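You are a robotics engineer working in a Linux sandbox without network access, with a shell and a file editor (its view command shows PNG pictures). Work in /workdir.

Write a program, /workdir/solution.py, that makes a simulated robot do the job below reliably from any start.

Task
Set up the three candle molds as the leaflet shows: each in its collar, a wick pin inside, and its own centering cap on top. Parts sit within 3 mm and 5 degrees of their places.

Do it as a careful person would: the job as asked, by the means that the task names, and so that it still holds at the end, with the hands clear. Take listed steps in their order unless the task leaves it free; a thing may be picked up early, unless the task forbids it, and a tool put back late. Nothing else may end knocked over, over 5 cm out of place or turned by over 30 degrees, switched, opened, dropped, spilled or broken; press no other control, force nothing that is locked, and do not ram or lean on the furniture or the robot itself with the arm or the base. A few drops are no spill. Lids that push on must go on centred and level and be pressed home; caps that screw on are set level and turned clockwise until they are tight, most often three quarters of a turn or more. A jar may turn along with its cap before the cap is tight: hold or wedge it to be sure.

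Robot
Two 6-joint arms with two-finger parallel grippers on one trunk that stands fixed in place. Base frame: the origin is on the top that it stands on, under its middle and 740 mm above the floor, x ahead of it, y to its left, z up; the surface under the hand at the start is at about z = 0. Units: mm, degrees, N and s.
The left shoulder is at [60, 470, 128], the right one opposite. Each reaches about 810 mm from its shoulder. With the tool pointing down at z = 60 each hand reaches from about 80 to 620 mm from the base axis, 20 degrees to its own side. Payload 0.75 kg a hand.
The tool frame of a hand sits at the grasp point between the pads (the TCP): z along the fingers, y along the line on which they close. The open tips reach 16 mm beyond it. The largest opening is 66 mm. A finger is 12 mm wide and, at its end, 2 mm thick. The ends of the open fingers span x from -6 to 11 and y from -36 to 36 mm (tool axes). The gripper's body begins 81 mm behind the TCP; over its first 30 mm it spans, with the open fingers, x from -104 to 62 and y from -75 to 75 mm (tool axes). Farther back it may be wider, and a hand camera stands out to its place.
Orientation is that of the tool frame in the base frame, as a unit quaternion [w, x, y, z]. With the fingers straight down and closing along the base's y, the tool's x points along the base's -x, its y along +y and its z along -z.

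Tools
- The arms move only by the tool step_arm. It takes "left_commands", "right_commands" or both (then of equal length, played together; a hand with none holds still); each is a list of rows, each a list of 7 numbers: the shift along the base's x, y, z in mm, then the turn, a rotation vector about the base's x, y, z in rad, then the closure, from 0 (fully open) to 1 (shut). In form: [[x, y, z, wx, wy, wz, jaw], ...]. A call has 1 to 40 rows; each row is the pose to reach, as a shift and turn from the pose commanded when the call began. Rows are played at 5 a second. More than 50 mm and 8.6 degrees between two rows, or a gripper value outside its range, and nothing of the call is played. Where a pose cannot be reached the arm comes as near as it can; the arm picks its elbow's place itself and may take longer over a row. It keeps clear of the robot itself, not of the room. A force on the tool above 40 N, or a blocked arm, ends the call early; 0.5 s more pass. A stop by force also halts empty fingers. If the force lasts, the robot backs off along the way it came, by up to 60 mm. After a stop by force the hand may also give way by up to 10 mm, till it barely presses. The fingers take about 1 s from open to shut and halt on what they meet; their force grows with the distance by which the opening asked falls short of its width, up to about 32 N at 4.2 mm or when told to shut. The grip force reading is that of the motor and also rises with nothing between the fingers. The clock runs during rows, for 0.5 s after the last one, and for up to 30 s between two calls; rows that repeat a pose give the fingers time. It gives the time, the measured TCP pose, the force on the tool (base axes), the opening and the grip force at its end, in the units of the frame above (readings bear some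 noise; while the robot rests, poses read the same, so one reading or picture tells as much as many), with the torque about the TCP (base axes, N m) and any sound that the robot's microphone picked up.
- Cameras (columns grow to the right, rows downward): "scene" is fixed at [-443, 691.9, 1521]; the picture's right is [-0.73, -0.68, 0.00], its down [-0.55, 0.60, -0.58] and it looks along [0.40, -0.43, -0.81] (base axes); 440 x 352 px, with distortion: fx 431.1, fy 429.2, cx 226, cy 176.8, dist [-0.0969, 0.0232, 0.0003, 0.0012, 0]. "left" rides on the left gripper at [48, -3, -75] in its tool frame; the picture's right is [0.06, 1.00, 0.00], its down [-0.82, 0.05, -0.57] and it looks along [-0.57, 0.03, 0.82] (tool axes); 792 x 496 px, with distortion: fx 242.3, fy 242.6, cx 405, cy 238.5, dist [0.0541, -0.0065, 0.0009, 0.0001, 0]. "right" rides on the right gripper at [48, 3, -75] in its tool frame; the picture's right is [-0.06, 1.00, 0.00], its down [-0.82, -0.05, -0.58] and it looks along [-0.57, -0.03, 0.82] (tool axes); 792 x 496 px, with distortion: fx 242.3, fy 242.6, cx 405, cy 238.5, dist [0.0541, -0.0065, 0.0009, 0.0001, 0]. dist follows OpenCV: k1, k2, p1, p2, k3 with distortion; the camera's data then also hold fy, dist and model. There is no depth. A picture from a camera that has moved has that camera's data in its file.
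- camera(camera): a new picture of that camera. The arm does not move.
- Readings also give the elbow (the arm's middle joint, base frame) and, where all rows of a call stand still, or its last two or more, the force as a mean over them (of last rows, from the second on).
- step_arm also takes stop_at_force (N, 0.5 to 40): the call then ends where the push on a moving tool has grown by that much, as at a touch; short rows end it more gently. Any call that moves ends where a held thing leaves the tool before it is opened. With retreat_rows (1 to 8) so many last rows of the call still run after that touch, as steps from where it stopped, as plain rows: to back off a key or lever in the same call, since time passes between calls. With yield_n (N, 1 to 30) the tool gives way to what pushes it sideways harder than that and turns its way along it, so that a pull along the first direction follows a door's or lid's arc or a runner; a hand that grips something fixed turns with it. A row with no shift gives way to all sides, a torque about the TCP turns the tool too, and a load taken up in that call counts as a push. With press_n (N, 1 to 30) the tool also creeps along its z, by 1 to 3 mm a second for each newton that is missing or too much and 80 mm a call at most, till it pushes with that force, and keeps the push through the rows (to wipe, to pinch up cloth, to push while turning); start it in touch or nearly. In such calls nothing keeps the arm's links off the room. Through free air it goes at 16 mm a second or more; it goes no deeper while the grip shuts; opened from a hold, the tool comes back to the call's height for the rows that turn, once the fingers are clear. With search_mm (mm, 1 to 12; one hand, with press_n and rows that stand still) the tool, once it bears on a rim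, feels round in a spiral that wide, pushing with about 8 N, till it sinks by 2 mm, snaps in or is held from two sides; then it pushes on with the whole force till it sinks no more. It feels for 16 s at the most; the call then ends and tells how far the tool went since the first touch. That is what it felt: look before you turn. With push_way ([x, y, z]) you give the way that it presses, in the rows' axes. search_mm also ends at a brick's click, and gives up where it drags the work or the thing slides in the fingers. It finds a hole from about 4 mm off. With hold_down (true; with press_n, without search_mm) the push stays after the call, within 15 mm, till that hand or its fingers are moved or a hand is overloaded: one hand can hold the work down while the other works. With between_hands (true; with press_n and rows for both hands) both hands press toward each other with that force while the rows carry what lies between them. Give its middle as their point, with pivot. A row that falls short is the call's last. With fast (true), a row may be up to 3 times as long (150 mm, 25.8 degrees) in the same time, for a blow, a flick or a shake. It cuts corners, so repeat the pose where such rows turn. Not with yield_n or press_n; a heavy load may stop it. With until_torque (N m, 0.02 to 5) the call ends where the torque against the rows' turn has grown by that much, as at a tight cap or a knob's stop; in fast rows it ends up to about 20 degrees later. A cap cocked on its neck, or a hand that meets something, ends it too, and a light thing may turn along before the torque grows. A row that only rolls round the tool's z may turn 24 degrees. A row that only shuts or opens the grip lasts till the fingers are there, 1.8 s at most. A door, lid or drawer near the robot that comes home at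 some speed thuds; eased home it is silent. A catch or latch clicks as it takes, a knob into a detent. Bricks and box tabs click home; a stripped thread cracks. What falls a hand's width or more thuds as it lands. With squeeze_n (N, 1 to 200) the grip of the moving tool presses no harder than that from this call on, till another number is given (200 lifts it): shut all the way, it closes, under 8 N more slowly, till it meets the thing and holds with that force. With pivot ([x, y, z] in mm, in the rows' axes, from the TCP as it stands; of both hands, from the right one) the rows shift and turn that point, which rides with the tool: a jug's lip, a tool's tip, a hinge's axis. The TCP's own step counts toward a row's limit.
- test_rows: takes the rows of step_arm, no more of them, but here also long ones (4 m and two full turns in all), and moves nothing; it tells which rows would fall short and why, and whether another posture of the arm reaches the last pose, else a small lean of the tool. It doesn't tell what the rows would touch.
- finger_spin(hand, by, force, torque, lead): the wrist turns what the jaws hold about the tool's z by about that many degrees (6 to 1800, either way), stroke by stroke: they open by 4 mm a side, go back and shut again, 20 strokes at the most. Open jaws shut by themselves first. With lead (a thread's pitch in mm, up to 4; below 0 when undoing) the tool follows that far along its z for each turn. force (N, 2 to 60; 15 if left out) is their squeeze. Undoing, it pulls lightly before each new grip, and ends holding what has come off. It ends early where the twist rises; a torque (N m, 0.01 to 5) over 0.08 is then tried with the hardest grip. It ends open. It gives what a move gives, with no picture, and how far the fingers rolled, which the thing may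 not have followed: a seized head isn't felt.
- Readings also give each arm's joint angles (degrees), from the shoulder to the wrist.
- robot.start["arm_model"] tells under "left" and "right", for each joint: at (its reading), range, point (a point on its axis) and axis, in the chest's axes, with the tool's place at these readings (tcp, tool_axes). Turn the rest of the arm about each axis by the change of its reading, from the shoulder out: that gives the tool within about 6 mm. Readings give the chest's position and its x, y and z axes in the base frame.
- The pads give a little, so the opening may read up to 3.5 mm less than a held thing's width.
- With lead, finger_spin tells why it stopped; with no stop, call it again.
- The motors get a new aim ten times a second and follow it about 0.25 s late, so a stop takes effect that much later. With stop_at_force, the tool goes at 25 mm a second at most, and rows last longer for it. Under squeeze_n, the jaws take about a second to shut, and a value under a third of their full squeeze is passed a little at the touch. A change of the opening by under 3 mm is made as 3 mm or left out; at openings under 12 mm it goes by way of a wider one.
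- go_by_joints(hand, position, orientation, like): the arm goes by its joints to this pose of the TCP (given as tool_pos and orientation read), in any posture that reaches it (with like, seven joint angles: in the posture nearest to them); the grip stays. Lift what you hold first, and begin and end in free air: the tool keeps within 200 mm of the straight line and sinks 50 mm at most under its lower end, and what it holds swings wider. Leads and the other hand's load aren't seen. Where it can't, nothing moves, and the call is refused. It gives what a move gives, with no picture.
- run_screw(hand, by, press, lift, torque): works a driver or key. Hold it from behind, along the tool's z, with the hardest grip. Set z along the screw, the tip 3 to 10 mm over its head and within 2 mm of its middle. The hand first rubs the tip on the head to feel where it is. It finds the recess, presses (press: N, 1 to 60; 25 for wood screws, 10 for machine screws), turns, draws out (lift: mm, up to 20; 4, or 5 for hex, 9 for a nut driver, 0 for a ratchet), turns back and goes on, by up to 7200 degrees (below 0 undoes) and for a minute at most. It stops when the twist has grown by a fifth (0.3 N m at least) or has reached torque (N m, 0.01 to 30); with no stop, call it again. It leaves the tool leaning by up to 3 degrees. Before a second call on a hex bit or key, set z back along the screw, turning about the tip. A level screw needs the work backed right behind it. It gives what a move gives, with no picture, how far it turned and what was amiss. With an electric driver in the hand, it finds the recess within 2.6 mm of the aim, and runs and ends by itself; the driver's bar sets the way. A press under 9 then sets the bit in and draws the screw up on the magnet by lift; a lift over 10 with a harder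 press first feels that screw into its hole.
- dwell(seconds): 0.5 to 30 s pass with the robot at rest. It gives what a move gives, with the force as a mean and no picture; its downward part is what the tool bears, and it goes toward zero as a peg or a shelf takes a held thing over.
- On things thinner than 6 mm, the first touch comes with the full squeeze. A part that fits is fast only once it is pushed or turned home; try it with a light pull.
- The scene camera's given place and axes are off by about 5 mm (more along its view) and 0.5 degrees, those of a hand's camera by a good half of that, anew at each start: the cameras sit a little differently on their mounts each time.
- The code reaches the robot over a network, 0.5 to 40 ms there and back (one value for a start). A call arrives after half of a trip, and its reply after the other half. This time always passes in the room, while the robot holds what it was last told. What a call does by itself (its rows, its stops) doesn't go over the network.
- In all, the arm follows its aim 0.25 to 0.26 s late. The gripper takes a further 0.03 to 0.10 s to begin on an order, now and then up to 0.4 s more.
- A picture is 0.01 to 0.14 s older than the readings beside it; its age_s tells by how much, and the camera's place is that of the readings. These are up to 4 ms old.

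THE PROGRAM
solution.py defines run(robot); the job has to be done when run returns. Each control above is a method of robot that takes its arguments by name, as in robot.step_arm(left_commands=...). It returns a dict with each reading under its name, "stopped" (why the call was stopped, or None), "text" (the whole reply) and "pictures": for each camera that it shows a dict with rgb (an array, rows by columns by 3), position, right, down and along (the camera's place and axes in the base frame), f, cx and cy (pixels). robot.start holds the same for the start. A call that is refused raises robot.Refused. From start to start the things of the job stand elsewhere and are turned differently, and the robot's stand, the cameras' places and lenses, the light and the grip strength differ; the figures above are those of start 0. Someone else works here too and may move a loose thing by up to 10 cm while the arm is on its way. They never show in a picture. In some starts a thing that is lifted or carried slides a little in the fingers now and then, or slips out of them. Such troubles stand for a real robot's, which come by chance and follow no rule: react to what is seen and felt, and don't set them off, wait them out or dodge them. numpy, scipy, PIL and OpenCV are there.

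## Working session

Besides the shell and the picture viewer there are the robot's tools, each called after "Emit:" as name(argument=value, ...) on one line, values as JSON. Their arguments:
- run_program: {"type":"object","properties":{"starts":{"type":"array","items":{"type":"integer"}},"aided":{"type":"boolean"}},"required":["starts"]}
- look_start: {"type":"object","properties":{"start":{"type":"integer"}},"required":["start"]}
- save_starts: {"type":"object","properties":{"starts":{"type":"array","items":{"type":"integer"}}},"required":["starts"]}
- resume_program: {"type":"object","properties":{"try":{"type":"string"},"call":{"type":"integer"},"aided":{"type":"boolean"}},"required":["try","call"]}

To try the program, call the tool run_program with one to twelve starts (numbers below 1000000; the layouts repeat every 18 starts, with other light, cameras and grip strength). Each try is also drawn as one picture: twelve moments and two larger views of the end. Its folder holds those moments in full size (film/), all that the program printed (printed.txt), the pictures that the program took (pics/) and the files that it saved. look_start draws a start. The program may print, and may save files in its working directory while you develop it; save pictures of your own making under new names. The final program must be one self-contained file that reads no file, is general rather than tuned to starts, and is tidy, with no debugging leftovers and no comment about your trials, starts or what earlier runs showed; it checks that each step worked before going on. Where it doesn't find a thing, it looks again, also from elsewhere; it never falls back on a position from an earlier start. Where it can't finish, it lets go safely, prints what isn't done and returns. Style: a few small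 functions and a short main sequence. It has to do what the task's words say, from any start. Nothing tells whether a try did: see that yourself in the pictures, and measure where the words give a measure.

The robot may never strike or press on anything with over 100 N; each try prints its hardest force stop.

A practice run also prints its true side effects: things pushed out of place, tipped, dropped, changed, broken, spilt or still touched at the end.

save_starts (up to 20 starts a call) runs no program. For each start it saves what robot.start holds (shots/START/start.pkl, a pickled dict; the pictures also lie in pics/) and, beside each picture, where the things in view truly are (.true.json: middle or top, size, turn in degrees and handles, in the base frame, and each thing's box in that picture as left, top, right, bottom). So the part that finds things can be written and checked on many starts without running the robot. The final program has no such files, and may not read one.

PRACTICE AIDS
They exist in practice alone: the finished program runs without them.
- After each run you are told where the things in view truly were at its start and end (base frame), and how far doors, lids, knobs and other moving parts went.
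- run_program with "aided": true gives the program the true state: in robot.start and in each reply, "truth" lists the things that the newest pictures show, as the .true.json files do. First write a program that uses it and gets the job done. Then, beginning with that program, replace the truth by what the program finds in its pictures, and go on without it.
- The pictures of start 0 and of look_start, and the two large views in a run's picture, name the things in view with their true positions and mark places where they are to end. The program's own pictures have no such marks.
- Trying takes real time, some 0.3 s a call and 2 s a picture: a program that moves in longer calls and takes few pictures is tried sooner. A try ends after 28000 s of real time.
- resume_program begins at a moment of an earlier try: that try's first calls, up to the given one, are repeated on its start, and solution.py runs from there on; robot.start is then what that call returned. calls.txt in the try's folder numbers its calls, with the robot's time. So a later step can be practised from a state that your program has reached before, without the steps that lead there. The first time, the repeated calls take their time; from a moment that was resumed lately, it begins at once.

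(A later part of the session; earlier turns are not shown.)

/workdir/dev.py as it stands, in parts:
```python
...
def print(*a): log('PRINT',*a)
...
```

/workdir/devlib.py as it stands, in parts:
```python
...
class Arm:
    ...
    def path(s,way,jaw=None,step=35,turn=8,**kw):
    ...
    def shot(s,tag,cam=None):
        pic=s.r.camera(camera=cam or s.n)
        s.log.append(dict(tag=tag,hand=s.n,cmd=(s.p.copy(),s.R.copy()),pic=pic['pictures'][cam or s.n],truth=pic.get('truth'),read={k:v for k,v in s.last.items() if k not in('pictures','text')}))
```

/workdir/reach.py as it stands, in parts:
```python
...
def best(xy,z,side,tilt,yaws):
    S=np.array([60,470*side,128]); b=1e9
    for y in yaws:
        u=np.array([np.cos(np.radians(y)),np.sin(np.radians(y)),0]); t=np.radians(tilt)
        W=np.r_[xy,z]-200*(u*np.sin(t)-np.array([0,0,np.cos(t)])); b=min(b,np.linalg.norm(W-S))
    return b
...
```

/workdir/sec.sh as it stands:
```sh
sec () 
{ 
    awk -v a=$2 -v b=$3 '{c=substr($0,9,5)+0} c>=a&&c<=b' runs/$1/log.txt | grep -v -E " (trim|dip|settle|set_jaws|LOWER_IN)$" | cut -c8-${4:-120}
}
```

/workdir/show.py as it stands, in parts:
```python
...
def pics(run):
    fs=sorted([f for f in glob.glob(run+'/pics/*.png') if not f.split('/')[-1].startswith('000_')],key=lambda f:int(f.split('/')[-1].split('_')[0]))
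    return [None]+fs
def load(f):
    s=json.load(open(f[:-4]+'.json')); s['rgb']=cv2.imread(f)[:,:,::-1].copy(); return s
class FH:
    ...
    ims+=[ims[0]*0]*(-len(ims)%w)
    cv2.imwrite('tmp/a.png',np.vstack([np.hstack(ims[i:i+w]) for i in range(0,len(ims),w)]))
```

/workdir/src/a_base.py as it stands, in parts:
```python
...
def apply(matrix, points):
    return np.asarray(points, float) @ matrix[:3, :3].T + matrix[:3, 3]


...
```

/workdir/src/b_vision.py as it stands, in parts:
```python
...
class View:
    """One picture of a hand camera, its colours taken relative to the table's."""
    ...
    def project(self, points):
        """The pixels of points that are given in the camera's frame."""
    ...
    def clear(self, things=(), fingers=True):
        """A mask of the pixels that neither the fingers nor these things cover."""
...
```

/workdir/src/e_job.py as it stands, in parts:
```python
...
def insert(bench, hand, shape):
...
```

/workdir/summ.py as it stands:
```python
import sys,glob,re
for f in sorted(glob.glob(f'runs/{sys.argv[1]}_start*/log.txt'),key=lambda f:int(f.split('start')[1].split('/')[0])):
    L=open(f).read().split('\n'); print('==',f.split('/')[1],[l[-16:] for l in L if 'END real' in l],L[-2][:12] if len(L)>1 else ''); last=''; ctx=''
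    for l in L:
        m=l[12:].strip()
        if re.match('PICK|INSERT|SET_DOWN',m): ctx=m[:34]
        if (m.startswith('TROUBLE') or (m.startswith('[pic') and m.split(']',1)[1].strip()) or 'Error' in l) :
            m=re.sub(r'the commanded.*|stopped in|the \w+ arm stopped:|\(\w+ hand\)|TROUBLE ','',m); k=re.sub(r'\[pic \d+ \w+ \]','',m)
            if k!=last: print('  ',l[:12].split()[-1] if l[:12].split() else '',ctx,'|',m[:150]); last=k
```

Emit:
run_program(starts=[48,49,50,51,52,53,54,55,56,57,58,60], aided=true)

```text
start 48: the program ran to its end; ended at 207 s after 118 calls; force stops 0; side effects: none; picture: runs/022_start48/film.png
truly, at the start (base frame, mm): pouring plate middle [247.0, 60.0, 11.0], turned -171.0 degrees; round mold middle [75.0, -157.0, 33.0], turned 51.0 degrees; wick pin middle [299.0, 477.0, 51.0], turned 25.0 degrees; round centering cap middle [308.0, 348.0, 8.0], turned 3.0 degrees; square mold middle [294.0, -60.0, 33.0], turned -173.0 degrees; wick pin middle [284.0, 256.0, 51.0], turned -59.0 degrees; square centering cap middle [68.0, 201.0, 8.0], turned -48.0 degrees; hexagon mold middle [189.0, -100.0, 33.0], turned 30.0 degrees; wick pin middle [214.0, -270.0, 51.0], turned -21.0 degrees; hexagon centering cap middle [184.0, 359.0, 8.0], turned 177.0 degrees; leaflet middle [561.0, 97.0, 133.0], turned -98.0 degrees
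truly, at the end (base frame, mm): pouring plate middle [247.0, 60.0, 11.0], turned -171.0 degrees; round mold middle [114.0, -47.0, 23.0], turned 170.0 degrees; wick pin middle [299.0, 477.0, 51.0], turned 25.0 degrees; round centering cap middle [308.0, 348.0, 8.0], turned 3.0 degrees; square mold middle [247.0, 60.0, 43.0], turned -82.0 degrees; wick pin middle [284.0, 256.0, 51.0], turned -59.0 degrees; square centering cap middle [68.0, 201.0, 8.0], turned -48.0 degrees; hexagon mold middle [148.0, 44.0, 43.0], turned 9.0 degrees; wick pin middle [214.0, -270.0, 51.0], turned -21.0 degrees; hexagon centering cap middle [184.0, 359.0, 8.0], turned 177.0 degrees; leaflet middle [561.0, 97.0, 133.0], turned -98.0 degrees

start 49: the program ran to its end; ended at 417 s after 243 calls; force stops 0; side effects: none; picture: runs/022_start49/film.png
truly, at the start (base frame, mm): pouring plate middle [289.0, -43.0, 11.0], turned -87.0 degrees; round mold middle [149.0, -251.0, 33.0], turned 101.0 degrees; wick pin middle [295.0, 398.0, 51.0], turned -54.0 degrees; round centering cap middle [443.0, 202.0, 8.0], turned 94.0 degrees; square mold middle [148.0, -41.0, 33.0], turned 108.0 degrees; wick pin middle [178.0, 102.0, 51.0], turned 23.0 degrees; square centering cap middle [335.0, 182.0, 8.0], turned -57.0 degrees; hexagon mold middle [427.0, -224.0, 33.0], turned -18.0 degrees; wick pin middle [192.0, -410.0, 51.0], turned 150.0 degrees; hexagon centering cap middle [201.0, 259.0, 8.0], turned -16.0 degrees; leaflet middle [650.0, 22.0, 133.0], turned -73.0 degrees
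truly, at the end (base frame, mm): pouring plate middle [289.0, -43.0, 11.0], turned -87.0 degrees; round mold middle [284.0, 57.0, 43.0], turned 93.0 degrees; round centering cap middle [284.0, 56.0, 77.0], turned 26.0 degrees; square mold middle [289.0, -43.0, 43.0], turned 3.0 degrees; square centering cap middle [375.0, -48.0, 8.0], turned -71.0 degrees; hexagon mold middle [294.0, -143.0, 43.0], turned -27.0 degrees; wick pin middle [352.0, 26.0, 11.0], turned -179.0 degrees; hexagon centering cap middle [196.0, 261.0, 8.0], turned -16.0 degrees

start 50: the program ran to its end; ended at 474 s after 292 calls; force stops 0; side effects: none; picture: runs/022_start50/film.png
truly, at the start (base frame, mm): pouring plate middle [244.0, -69.0, 11.0], turned 96.0 degrees; round mold middle [249.0, -499.0, 33.0], turned -79.0 degrees; wick pin middle [493.0, 115.0, 51.0], turned 2.0 degrees; round centering cap middle [130.0, 328.0, 8.0], turned 130.0 degrees; square mold middle [66.0, -153.0, 33.0], turned -107.0 degrees; wick pin middle [401.0, -79.0, 51.0], turned 165.0 degrees; square centering cap middle [349.0, 188.0, 8.0], turned -82.0 degrees; hexagon mold middle [271.0, -278.0, 33.0], turned -180.0 degrees; wick pin middle [57.0, -272.0, 51.0], turned -92.0 degrees; hexagon centering cap middle [154.0, 223.0, 8.0], turned 80.0 degrees; leaflet middle [615.0, -185.0, 133.0], turned -101.0 degrees
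truly, at the end (base frame, mm): pouring plate middle [244.0, -69.0, 11.0], turned 96.0 degrees; round mold middle [255.0, -168.0, 43.0], turned -42.0 degrees; wick pin middle [233.0, 32.0, 65.0], turned -50.0 degrees; round centering cap middle [122.0, 118.0, 8.0], turned 134.0 degrees; square mold middle [244.0, -69.0, 43.0], turned -174.0 degrees; wick pin middle [255.0, -168.0, 65.0], turned -130.0 degrees; square centering cap middle [244.0, -69.0, 77.0], turned -84.0 degrees; hexagon mold middle [233.0, 31.0, 43.0], turned 156.0 degrees; wick pin middle [244.0, -69.0, 65.0], turned -88.0 degrees; hexagon centering cap middle [233.0, 31.0, 77.0], turned 35.0 degrees

start 51: the program ran to its end; ended at 199 s after 102 calls; force stops 0; side effects: none; picture: runs/022_start51/film.png
truly, at the start (base frame, mm): pouring plate middle [254.0, 63.0, 11.0], turned -83.0 degrees; round mold middle [445.0, -208.0, 33.0], turned 64.0 degrees; wick pin middle [471.0, 251.0, 51.0], turned 65.0 degrees; round centering cap middle [494.0, 373.0, 8.0], turned 55.0 degrees; square mold middle [133.0, -290.0, 33.0], turned 55.0 degrees; wick pin middle [294.0, 336.0, 51.0], turned -37.0 degrees; square centering cap middle [199.0, 322.0, 8.0], turned 32.0 degrees; hexagon mold middle [393.0, -39.0, 33.0], turned -106.0 degrees; wick pin middle [217.0, -274.0, 51.0], turned -175.0 degrees; hexagon centering cap middle [337.0, 435.0, 8.0], turned 133.0 degrees; leaflet middle [663.0, 16.0, 133.0], turned -97.0 degrees
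truly, at the end (base frame, mm): pouring plate middle [254.0, 63.0, 11.0], turned -83.0 degrees; round mold middle [165.0, -55.0, 24.0], turned 95.0 degrees; wick pin middle [471.0, 251.0, 51.0], turned 65.0 degrees; round centering cap middle [494.0, 373.0, 8.0], turned 55.0 degrees; square mold middle [182.0, -143.0, 33.0], turned 81.0 degrees; wick pin middle [294.0, 336.0, 51.0], turned -37.0 degrees; square centering cap middle [199.0, 322.0, 8.0], turned 32.0 degrees; hexagon mold middle [266.0, -36.0, 43.0], turned -144.0 degrees; wick pin middle [217.0, -274.0, 51.0], turned -175.0 degrees; hexagon centering cap middle [337.0, 435.0, 8.0], turned 133.0 degrees; leaflet middle [663.0, 16.0, 133.0], turned -97.0 degrees

start 52: the program ran to its end; ended at 476 s after 269 calls; force stops 0; side effects: none; picture: runs/022_start52/film.png
truly, at the start (base frame, mm): pouring plate middle [250.0, 121.0, 11.0], turned 84.0 degrees; round mold middle [243.0, -143.0, 33.0], turned 17.0 degrees; wick pin middle [460.0, 362.0, 51.0], turned -171.0 degrees; round centering cap middle [443.0, 232.0, 8.0], turned 44.0 degrees; square mold middle [209.0, -309.0, 33.0], turned -42.0 degrees; wick pin middle [288.0, 346.0, 51.0], turned 19.0 degrees; square centering cap middle [456.0, 137.0, 8.0], turned -92.0 degrees; hexagon mold middle [323.0, -266.0, 33.0], turned -86.0 degrees; wick pin middle [467.0, -282.0, 51.0], turned 118.0 degrees; hexagon centering cap middle [92.0, 323.0, 8.0], turned 29.0 degrees; leaflet middle [674.0, -43.0, 133.0], turned -98.0 degrees
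truly, at the end (base frame, mm): pouring plate middle [250.0, 121.0, 11.0], turned 84.0 degrees; round mold middle [239.0, 21.0, 43.0], turned -34.0 degrees; wick pin middle [323.0, 135.0, 51.0], turned 176.0 degrees; round centering cap middle [443.0, 232.0, 8.0], turned 44.0 degrees; square mold middle [249.0, 121.0, 43.0], turned -6.0 degrees; wick pin middle [320.0, 55.0, 54.0], turned -65.0 degrees; square centering cap middle [249.0, 121.0, 77.0], turned -96.0 degrees; hexagon mold middle [261.0, 220.0, 43.0], turned -96.0 degrees; wick pin middle [406.0, -188.0, 51.0], turned 113.0 degrees; hexagon centering cap middle [261.0, 220.0, 77.0], turned 24.0 degrees

start 53: the program ran to its end; ended at 466 s after 286 calls; force stops 0; side effects: none; picture: runs/022_start53/film.png
truly, at the start (base frame, mm): pouring plate middle [248.0, -99.0, 11.0], turned -86.0 degrees; round mold middle [292.0, -333.0, 33.0], turned -65.0 degrees; wick pin middle [402.0, -166.0, 51.0], turned 47.0 degrees; round centering cap middle [147.0, 153.0, 8.0], turned -95.0 degrees; square mold middle [400.0, -408.0, 33.0], turned 92.0 degrees; wick pin middle [319.0, 192.0, 51.0], turned 76.0 degrees; square centering cap middle [240.0, 184.0, 8.0], turned -28.0 degrees; hexagon mold middle [431.0, -81.0, 33.0], turned 170.0 degrees; wick pin middle [119.0, -192.0, 51.0], turned 175.0 degrees; hexagon centering cap middle [116.0, 279.0, 8.0], turned -140.0 degrees; leaflet middle [627.0, -123.0, 133.0], turned -82.0 degrees
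truly, at the end (base frame, mm): pouring plate middle [248.0, -99.0, 11.0], turned -86.0 degrees; round mold middle [240.0, 1.0, 43.0], turned -62.0 degrees; wick pin middle [247.0, -100.0, 65.0], turned 95.0 degrees; round centering cap middle [142.0, 158.0, 8.0], turned -95.0 degrees; square mold middle [247.0, -99.0, 43.0], turned 94.0 degrees; wick pin middle [239.0, 1.0, 65.0], turned 34.0 degrees; square centering cap middle [407.0, -1.0, 8.0], turned -97.0 degrees; hexagon mold middle [255.0, -199.0, 43.0], turned 154.0 degrees; wick pin middle [255.0, -199.0, 65.0], turned -150.0 degrees; hexagon centering cap middle [117.0, 179.0, 18.0], turned -131.0 degrees

start 54: the program ran to its end; ended at 196 s after 99 calls; force stops 0; side effects: none; picture: runs/022_start54/film.png
truly, at the start (base frame, mm): pouring plate middle [245.0, -71.0, 11.0], turned 69.0 degrees; round mold middle [465.0, -242.0, 33.0], turned 82.0 degrees; wick pin middle [407.0, 372.0, 51.0], turned 5.0 degrees; round centering cap middle [481.0, 235.0, 8.0], turned 58.0 degrees; square mold middle [121.0, -277.0, 33.0], turned 176.0 degrees; wick pin middle [453.0, -106.0, 51.0], turned 159.0 degrees; square centering cap middle [473.0, 38.0, 8.0], turned -9.0 degrees; hexagon mold middle [348.0, -363.0, 33.0], turned 68.0 degrees; wick pin middle [321.0, -460.0, 51.0], turned 102.0 degrees; hexagon centering cap middle [207.0, 287.0, 8.0], turned -151.0 degrees; leaflet middle [678.0, -87.0, 133.0], turned -87.0 degrees
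truly, at the end (base frame, mm): pouring plate middle [245.0, -71.0, 11.0], turned 69.0 degrees; round mold middle [413.0, -163.0, 24.0], turned 113.0 degrees; wick pin middle [407.0, 372.0, 51.0], turned 5.0 degrees; round centering cap middle [481.0, 235.0, 8.0], turned 58.0 degrees; square mold middle [245.0, -71.0, 43.0], turned 69.0 degrees; wick pin middle [453.0, -106.0, 51.0], turned 159.0 degrees; hexagon mold middle [353.0, -346.0, 33.0], turned 65.0 degrees; wick pin middle [321.0, -460.0, 51.0], turned 102.0 degrees; hexagon centering cap middle [207.0, 287.0, 8.0], turned -151.0 degrees; leaflet middle [678.0, -87.0, 133.0], turned -87.0 degrees

start 55: the program ran to its end; ended at 435 s after 254 calls; force stops 0; side effects: none; picture: runs/022_start55/film.png
truly, at the start (base frame, mm): pouring plate middle [240.0, -35.0, 11.0], turned -99.0 degrees; round mold middle [433.0, -184.0, 33.0], turned -48.0 degrees; wick pin middle [410.0, -3.0, 51.0], turned -151.0 degrees; round centering cap middle [301.0, 190.0, 8.0], turned -90.0 degrees; square mold middle [286.0, -274.0, 33.0], turned -5.0 degrees; wick pin middle [113.0, 351.0, 51.0], turned -124.0 degrees; square centering cap middle [190.0, 214.0, 8.0], turned -108.0 degrees; hexagon mold middle [397.0, -91.0, 33.0], turned 144.0 degrees; wick pin middle [119.0, 85.0, 51.0], turned 92.0 degrees; hexagon centering cap middle [424.0, 162.0, 8.0], turned -9.0 degrees; leaflet middle [620.0, -107.0, 133.0], turned -100.0 degrees
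truly, at the end (base frame, mm): pouring plate middle [240.0, -35.0, 11.0], turned -99.0 degrees; round mold middle [255.0, 64.0, 43.0], turned -74.0 degrees; round centering cap middle [309.0, 146.0, 8.0], turned 66.0 degrees; square mold middle [239.0, -35.0, 43.0], turned 81.0 degrees; wick pin middle [174.0, 264.0, 11.0], turned -149.0 degrees; square centering cap middle [240.0, -27.0, 103.0], turned -103.0 degrees; hexagon mold middle [224.0, -134.0, 43.0], turned 141.0 degrees; wick pin middle [255.0, 64.0, 65.0], turned 67.0 degrees; hexagon centering cap middle [211.0, 196.0, 8.0], turned 24.0 degrees

start 56: the program ran to its end; ended at 508 s after 308 calls; force stops 0; side effects: none; picture: runs/022_start56/film.png
truly, at the start (base frame, mm): pouring plate middle [306.0, 58.0, 11.0], turned -89.0 degrees; round mold middle [340.0, -349.0, 33.0], turned 130.0 degrees; wick pin middle [176.0, 188.0, 51.0], turned 164.0 degrees; round centering cap middle [218.0, 313.0, 8.0], turned -155.0 degrees; square mold middle [419.0, -57.0, 33.0], turned -130.0 degrees; wick pin middle [311.0, 419.0, 51.0], turned -117.0 degrees; square centering cap middle [119.0, 41.0, 8.0], turned 160.0 degrees; hexagon mold middle [299.0, -212.0, 33.0], turned 172.0 degrees; wick pin middle [210.0, -152.0, 51.0], turned 174.0 degrees; hexagon centering cap middle [412.0, 312.0, 8.0], turned 137.0 degrees; leaflet middle [638.0, 41.0, 133.0], turned -70.0 degrees
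truly, at the end (base frame, mm): pouring plate middle [306.0, 58.0, 11.0], turned -89.0 degrees; round mold middle [305.0, 158.0, 43.0], turned -125.0 degrees; wick pin middle [306.0, 59.0, 65.0], turned -136.0 degrees; round centering cap middle [305.0, 158.0, 77.0], turned -103.0 degrees; square mold middle [307.0, 58.0, 43.0], turned -90.0 degrees; square centering cap middle [112.0, 36.0, 8.0], turned 169.0 degrees; hexagon mold middle [308.0, -42.0, 43.0], turned 151.0 degrees; wick pin middle [307.0, -43.0, 65.0], turned -142.0 degrees; hexagon centering cap middle [308.0, -43.0, 77.0], turned 90.0 degrees; leaflet middle [638.0, 41.0, 133.0], turned -70.0 degrees

start 57: the program ran to its end; ended at 203 s after 103 calls; force stops 0; side effects: none; picture: runs/022_start57/film.png
truly, at the start (base frame, mm): pouring plate middle [304.0, 71.0, 11.0], turned 84.0 degrees; round mold middle [295.0, -428.0, 33.0], turned 129.0 degrees; wick pin middle [140.0, 208.0, 51.0], turned 88.0 degrees; round centering cap middle [466.0, 268.0, 8.0], turned 67.0 degrees; square mold middle [441.0, -41.0, 33.0], turned 126.0 degrees; wick pin middle [433.0, 63.0, 51.0], turned -43.0 degrees; square centering cap middle [239.0, 487.0, 8.0], turned 99.0 degrees; hexagon mold middle [234.0, -341.0, 33.0], turned 58.0 degrees; wick pin middle [175.0, 24.0, 51.0], turned -6.0 degrees; hexagon centering cap middle [110.0, 311.0, 8.0], turned -20.0 degrees; leaflet middle [628.0, -112.0, 133.0], turned -93.0 degrees
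truly, at the end (base frame, mm): pouring plate middle [304.0, 71.0, 11.0], turned 84.0 degrees; round mold middle [286.0, -16.0, 42.0], turned 169.0 degrees; wick pin middle [140.0, 208.0, 51.0], turned 88.0 degrees; round centering cap middle [466.0, 268.0, 8.0], turned 67.0 degrees; square mold middle [304.0, 71.0, 43.0], turned 173.0 degrees; wick pin middle [433.0, 63.0, 51.0], turned -43.0 degrees; square centering cap middle [239.0, 487.0, 8.0], turned 99.0 degrees; hexagon mold middle [179.0, -89.0, 33.0], turned 61.0 degrees; wick pin middle [175.0, 24.0, 51.0], turned -6.0 degrees; hexagon centering cap middle [110.0, 311.0, 8.0], turned -20.0 degrees

start 58: the program ran to its end; ended at 460 s after 273 calls; force stops 0; side effects: none; picture: runs/022_start58/film.png
truly, at the start (base frame, mm): pouring plate middle [215.0, -23.0, 11.0], turned -131.0 degrees; round mold middle [251.0, -446.0, 33.0], turned 141.0 degrees; wick pin middle [494.0, 133.0, 51.0], turned 104.0 degrees; round centering cap middle [307.0, 266.0, 8.0], turned -141.0 degrees; square mold middle [401.0, -276.0, 33.0], turned 54.0 degrees; wick pin middle [144.0, 203.0, 51.0], turned 130.0 degrees; square centering cap middle [424.0, 301.0, 8.0], turned -98.0 degrees; hexagon mold middle [423.0, -83.0, 33.0], turned -97.0 degrees; wick pin middle [408.0, 86.0, 51.0], turned 132.0 degrees; hexagon centering cap middle [179.0, 335.0, 8.0], turned 57.0 degrees; leaflet middle [670.0, 61.0, 133.0], turned -79.0 degrees
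truly, at the end (base frame, mm): pouring plate middle [215.0, -23.0, 11.0], turned -131.0 degrees; round mold middle [281.0, 53.0, 43.0], turned -174.0 degrees; wick pin middle [437.0, 54.0, 51.0], turned 94.0 degrees; round centering cap middle [302.0, 187.0, 8.0], turned -144.0 degrees; square mold middle [215.0, -23.0, 43.0], turned 139.0 degrees; wick pin middle [191.0, 151.0, 11.0], turned -119.0 degrees; square centering cap middle [215.0, -23.0, 77.0], turned 138.0 degrees; hexagon mold middle [149.0, -98.0, 43.0], turned -11.0 degrees; wick pin middle [215.0, -23.0, 65.0], turned 57.0 degrees; hexagon centering cap middle [179.0, 335.0, 8.0], turned 57.0 degrees

start 60: the program ran to its end; ended at 180 s after 91 calls; force stops 0; side effects: none; picture: runs/022_start60/film.png
truly, at the start (base frame, mm): pouring plate middle [202.0, -18.0, 11.0], turned -109.0 degrees; round mold middle [48.0, -212.0, 33.0], turned -141.0 degrees; wick pin middle [370.0, 115.0, 51.0], turned 137.0 degrees; round centering cap middle [299.0, 250.0, 8.0], turned -97.0 degrees; square mold middle [295.0, -320.0, 33.0], turned -1.0 degrees; wick pin middle [110.0, 255.0, 51.0], turned 43.0 degrees; square centering cap middle [375.0, 36.0, 8.0], turned -1.0 degrees; hexagon mold middle [406.0, -378.0, 33.0], turned 42.0 degrees; wick pin middle [411.0, -140.0, 51.0], turned -7.0 degrees; hexagon centering cap middle [430.0, 200.0, 8.0], turned 137.0 degrees; leaflet middle [583.0, -85.0, 133.0], turned -90.0 degrees
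truly, at the end (base frame, mm): pouring plate middle [202.0, -18.0, 11.0], turned -109.0 degrees; round mold middle [-2.0, -223.0, 33.0], turned -141.0 degrees; wick pin middle [370.0, 115.0, 51.0], turned 137.0 degrees; round centering cap middle [299.0, 250.0, 8.0], turned -97.0 degrees; square mold middle [294.0, -176.0, 33.0], turned 85.0 degrees; wick pin middle [110.0, 255.0, 51.0], turned 43.0 degrees; square centering cap middle [375.0, 36.0, 8.0], turned -1.0 degrees; hexagon mold middle [405.0, -375.0, 33.0], turned 42.0 degrees; wick pin middle [411.0, -140.0, 51.0], turned -7.0 degrees; hexagon centering cap middle [430.0, 200.0, 8.0], turned 137.0 degrees; leaflet middle [583.0, -85.0, 133.0], turned -90.0 degrees
```

```bash
cd /workdir; cat > tmp/drops.py <<'E'
import sys; sys.path.insert(0,'.')
from show import *
def cases(pat='runs/022_start*'):
    out=[]
    for run in sorted(glob.glob(pat)):
        try: D=pickle.load(open(run+'/drops.pkl','rb'))
        except FileNotFoundError: continue
        for d in D:
            kind,shape=d['part']; c=[]
            for s in d['shots']:
                for x in s['truth']:
                    if kind in x['name'] and (kind=='pin' or shape in x['name']) and not any(k==kind and norm(p[:2,3]-x['centre'][:2])<12 for k,_,p,_ in d['known']): c.append(x)
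            d['true']=min(reversed(c),key=lambda x:norm(d['last'][:2,3]-x['centre'][:2])//30) if c else None; d['run']=run; out.append(d)
    return out
def views(d):
    P=pics(d['run']); return [View(FH(s),load(P[s['n']])) for s in d['shots']]
if __name__=='__main__':
    for i,d in enumerate(cases()):
        x=d['true']; print(i,d['run'][-2:],d['part'][1][0],d['part'][0],'z%.0f'%d['last'][2,3],None if x is None else f"moved {norm(d['last'][:2,3]-x['centre'][:2]):.0f} z{x['centre'][2]:.0f} t{x['tilt']}",end=' | ')
E
python3 tmp/drops.py; echo; python3 summ.py 022 | grep -v "\[pic" | grep -v "forced drop" | grep -v "^=="
```

```text
0 48 r mold z40 moved 93 z23 t90 | 1 48 s mold z18 moved 6 z43 t0 | 2 48 h mold z4 moved 5 z43 t0 | 3 49 r pin z80 moved 6 z65 t0 | 4 49 r pin z94 moved 176 z11 t101 | 5 49 r pin z15 moved 30 z51 t0 | 6 49 r cap z92 moved 6 z77 t0 | 7 49 s cap z127 moved 78 z8 t180 | 8 49 h cap z18 moved 28 z8 t0 | 9 50 r cap z12 moved 16 z8 t0 | 10 50 s cap z87 moved 4 z77 t0 | 11 50 h cap z115 moved 1 z77 t0 | 12 51 r mold z47 moved 28 z24 t90 | 13 51 s mold z33 moved 32 z33 t0 | 14 51 h mold z29 moved 2 z43 t0 | 15 52 r pin z96 moved 50 z54 t21 | 16 52 r pin z100 moved 89 z54 t21 | 17 52 r pin z19 moved 39 z51 t0 | 18 52 r cap z26 moved 1 z8 t0 | 19 52 s cap z115 moved 2 z77 t0 | 20 52 h cap z62 moved 1 z77 t0 | 21 53 r cap z35 moved 10 z8 t0 | 22 53 s cap z123 moved 147 z8 t180 | 23 53 h cap z13 moved 29 z18 t22 | 24 54 r mold z21 moved 84 z24 t90 | 25 54 s mold z24 moved 2 z43 t0 | 26 54 h mold z17 moved 22 z33 t0 | 27 55 r pin z80 moved 9 z65 t0 | 28 55 r pin z19 moved 6 z65 t0 | 29 55 r pin z17 moved 64 z19 t91 | 30 55 r cap z104 moved 82 z8 t180 | 31 55 s cap z130 moved 8 z103 t53 | 32 55 h cap z22 moved 32 z8 t0 | 33 56 r cap z81 moved 4 z77 t0 |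 34 56 s cap z18 moved 19 z8 t0 | 35 56 h cap z80 moved 2 z77 t0 | 36 57 r mold z40 moved 15 z42 t72 | 37 57 s mold z27 moved 6 z43 t0 | 38 57 h mold z14 moved 7 z33 t0 | 39 58 r pin z99 moved 105 z11 t101 | 40 58 r pin z81 moved 7 z65 t0 | 41 58 r pin z17 moved 42 z51 t0 | 42 58 r cap z81 moved 48 z8 t0 | 43 58 s cap z122 moved 2 z77 t0 | 44 58 h cap z-2 moved 3 z8 t0 | 45 60 r mold z-3 moved 51 z33 t0 | 46 60 s mold z24 moved 25 z33 t0 | 47 60 h mold z19 moved 7 z33 t0 | 
   c202 INSERT left pin hexagon | the pin did not go in
   c45 PICK right round mold [ 299.3 -328 | the round mold is not where it should be
   c47 PICK right round mold [ 245.  -440 | the round mold is not where it should be
   c125 INSERT right hexagon mold hexagon |   row 13 : the held thing left the tool; 
   c265 PICK left hexagon cap [175.5 334.3 | the left arm could not get there
   c47 PICK right round mold [  49.3 -213 | the round mold is not where it should be
```

```bash
cd /workdir; cat > tmp/dv.py <<'E'
from tmp.drops import *
C=cases(); ims=[]
for i in map(int,sys.argv[1:]):
    d=C[i]; V=views(d); best=None
    for v in V:
        p=v.project(apply(inv(v.pose),d['true']['centre'])); m=v.clear(); x,y=p.astype(int)
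        sc=m[max(y-40,0):y+40,max(x-40,0):x+40].sum()
        if best is None or sc>best[0]: best=(sc,v,p)
    _,v,p=best; im=cv2.getRectSubPix(v.shot['rgb'][:,:,::-1].copy(),(150,150),tuple(map(float,p)))[::-1,::-1]
    im=cv2.resize(im,None,fx=2,fy=2,interpolation=cv2.INTER_CUBIC); cv2.putText(im,str(i),(5,25),0,0.8,(0,0,255),2); ims.append(im)
ims+=[ims[0]*0]*(-len(ims)%4)
cv2.imwrite('tmp/a.png',np.vstack([np.hstack(ims[i:i+4]) for i in range(0,len(ims),4)]))
E
python3 -m tmp.dv 0 12 24 36 4 29 39 15 7 22 31 23; . ./sec.sh; sec 022_start58 262 265 200
```

```text
c262   [pic 74 left ] wick pin [191.0, 151.0, 11.0] t101 y-119.0
c262   fit hexagon cap   q 0.60 [-0.1  0.2  0.2 -0.1 -0.4  0.1]
c263   settled [ 0.6  0.5 -0.4  0.2 -0.2 -0.1]
c265   !! left hand out of reach, approached as far as the arm can: row 1 (row 1: the arm would meet the robot's body; short by 4.0 mm and 0.0 degrees)
c265   TROUBLE the left arm could not get there
```

View /workdir/tmp/a.png

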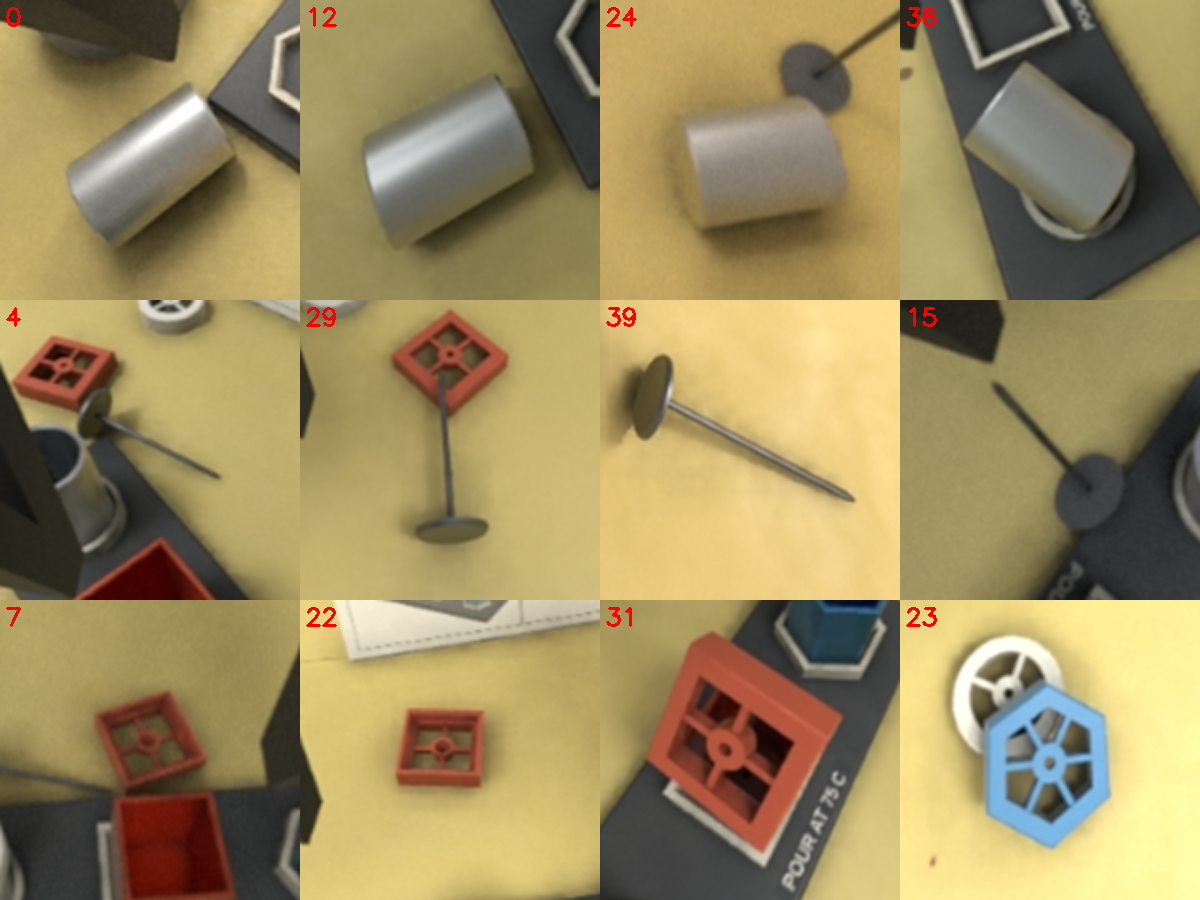

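```bash
cd /workdir; ls; wc -l src/*.py dev.py; cat build.sh
```

```text
__pycache__
an1.py
build.sh
cal1.py
cal2.py
cal3.py
cal4.py
cal5.py
cal6.py
dev.py
devlib.py
devtools.py
exp1.py
exp2.py
lay.py
layouts.txt
old
pics
reach.py
runs
sec.sh
shots
show.py
solution.py
src
start0
summ.py
sv.py
sv2.py
sv3.py
sv4.py
sv5.py
sv6.py
sv7.py
t1.py
tmp
vis0.py
  219 src/a_base.py
  218 src/b_vision.py
  206 src/c_arm.py
  135 src/d_plan.py
  385 src/e_job.py
   71 dev.py
 1234 total
cat src/a_base.py src/b_vision.py src/c_arm.py src/d_plan.py src/e_job.py > solution.py
[ "$1" = final ] || cat dev.py >> solution.py
python3 -m py_compile solution.py
```

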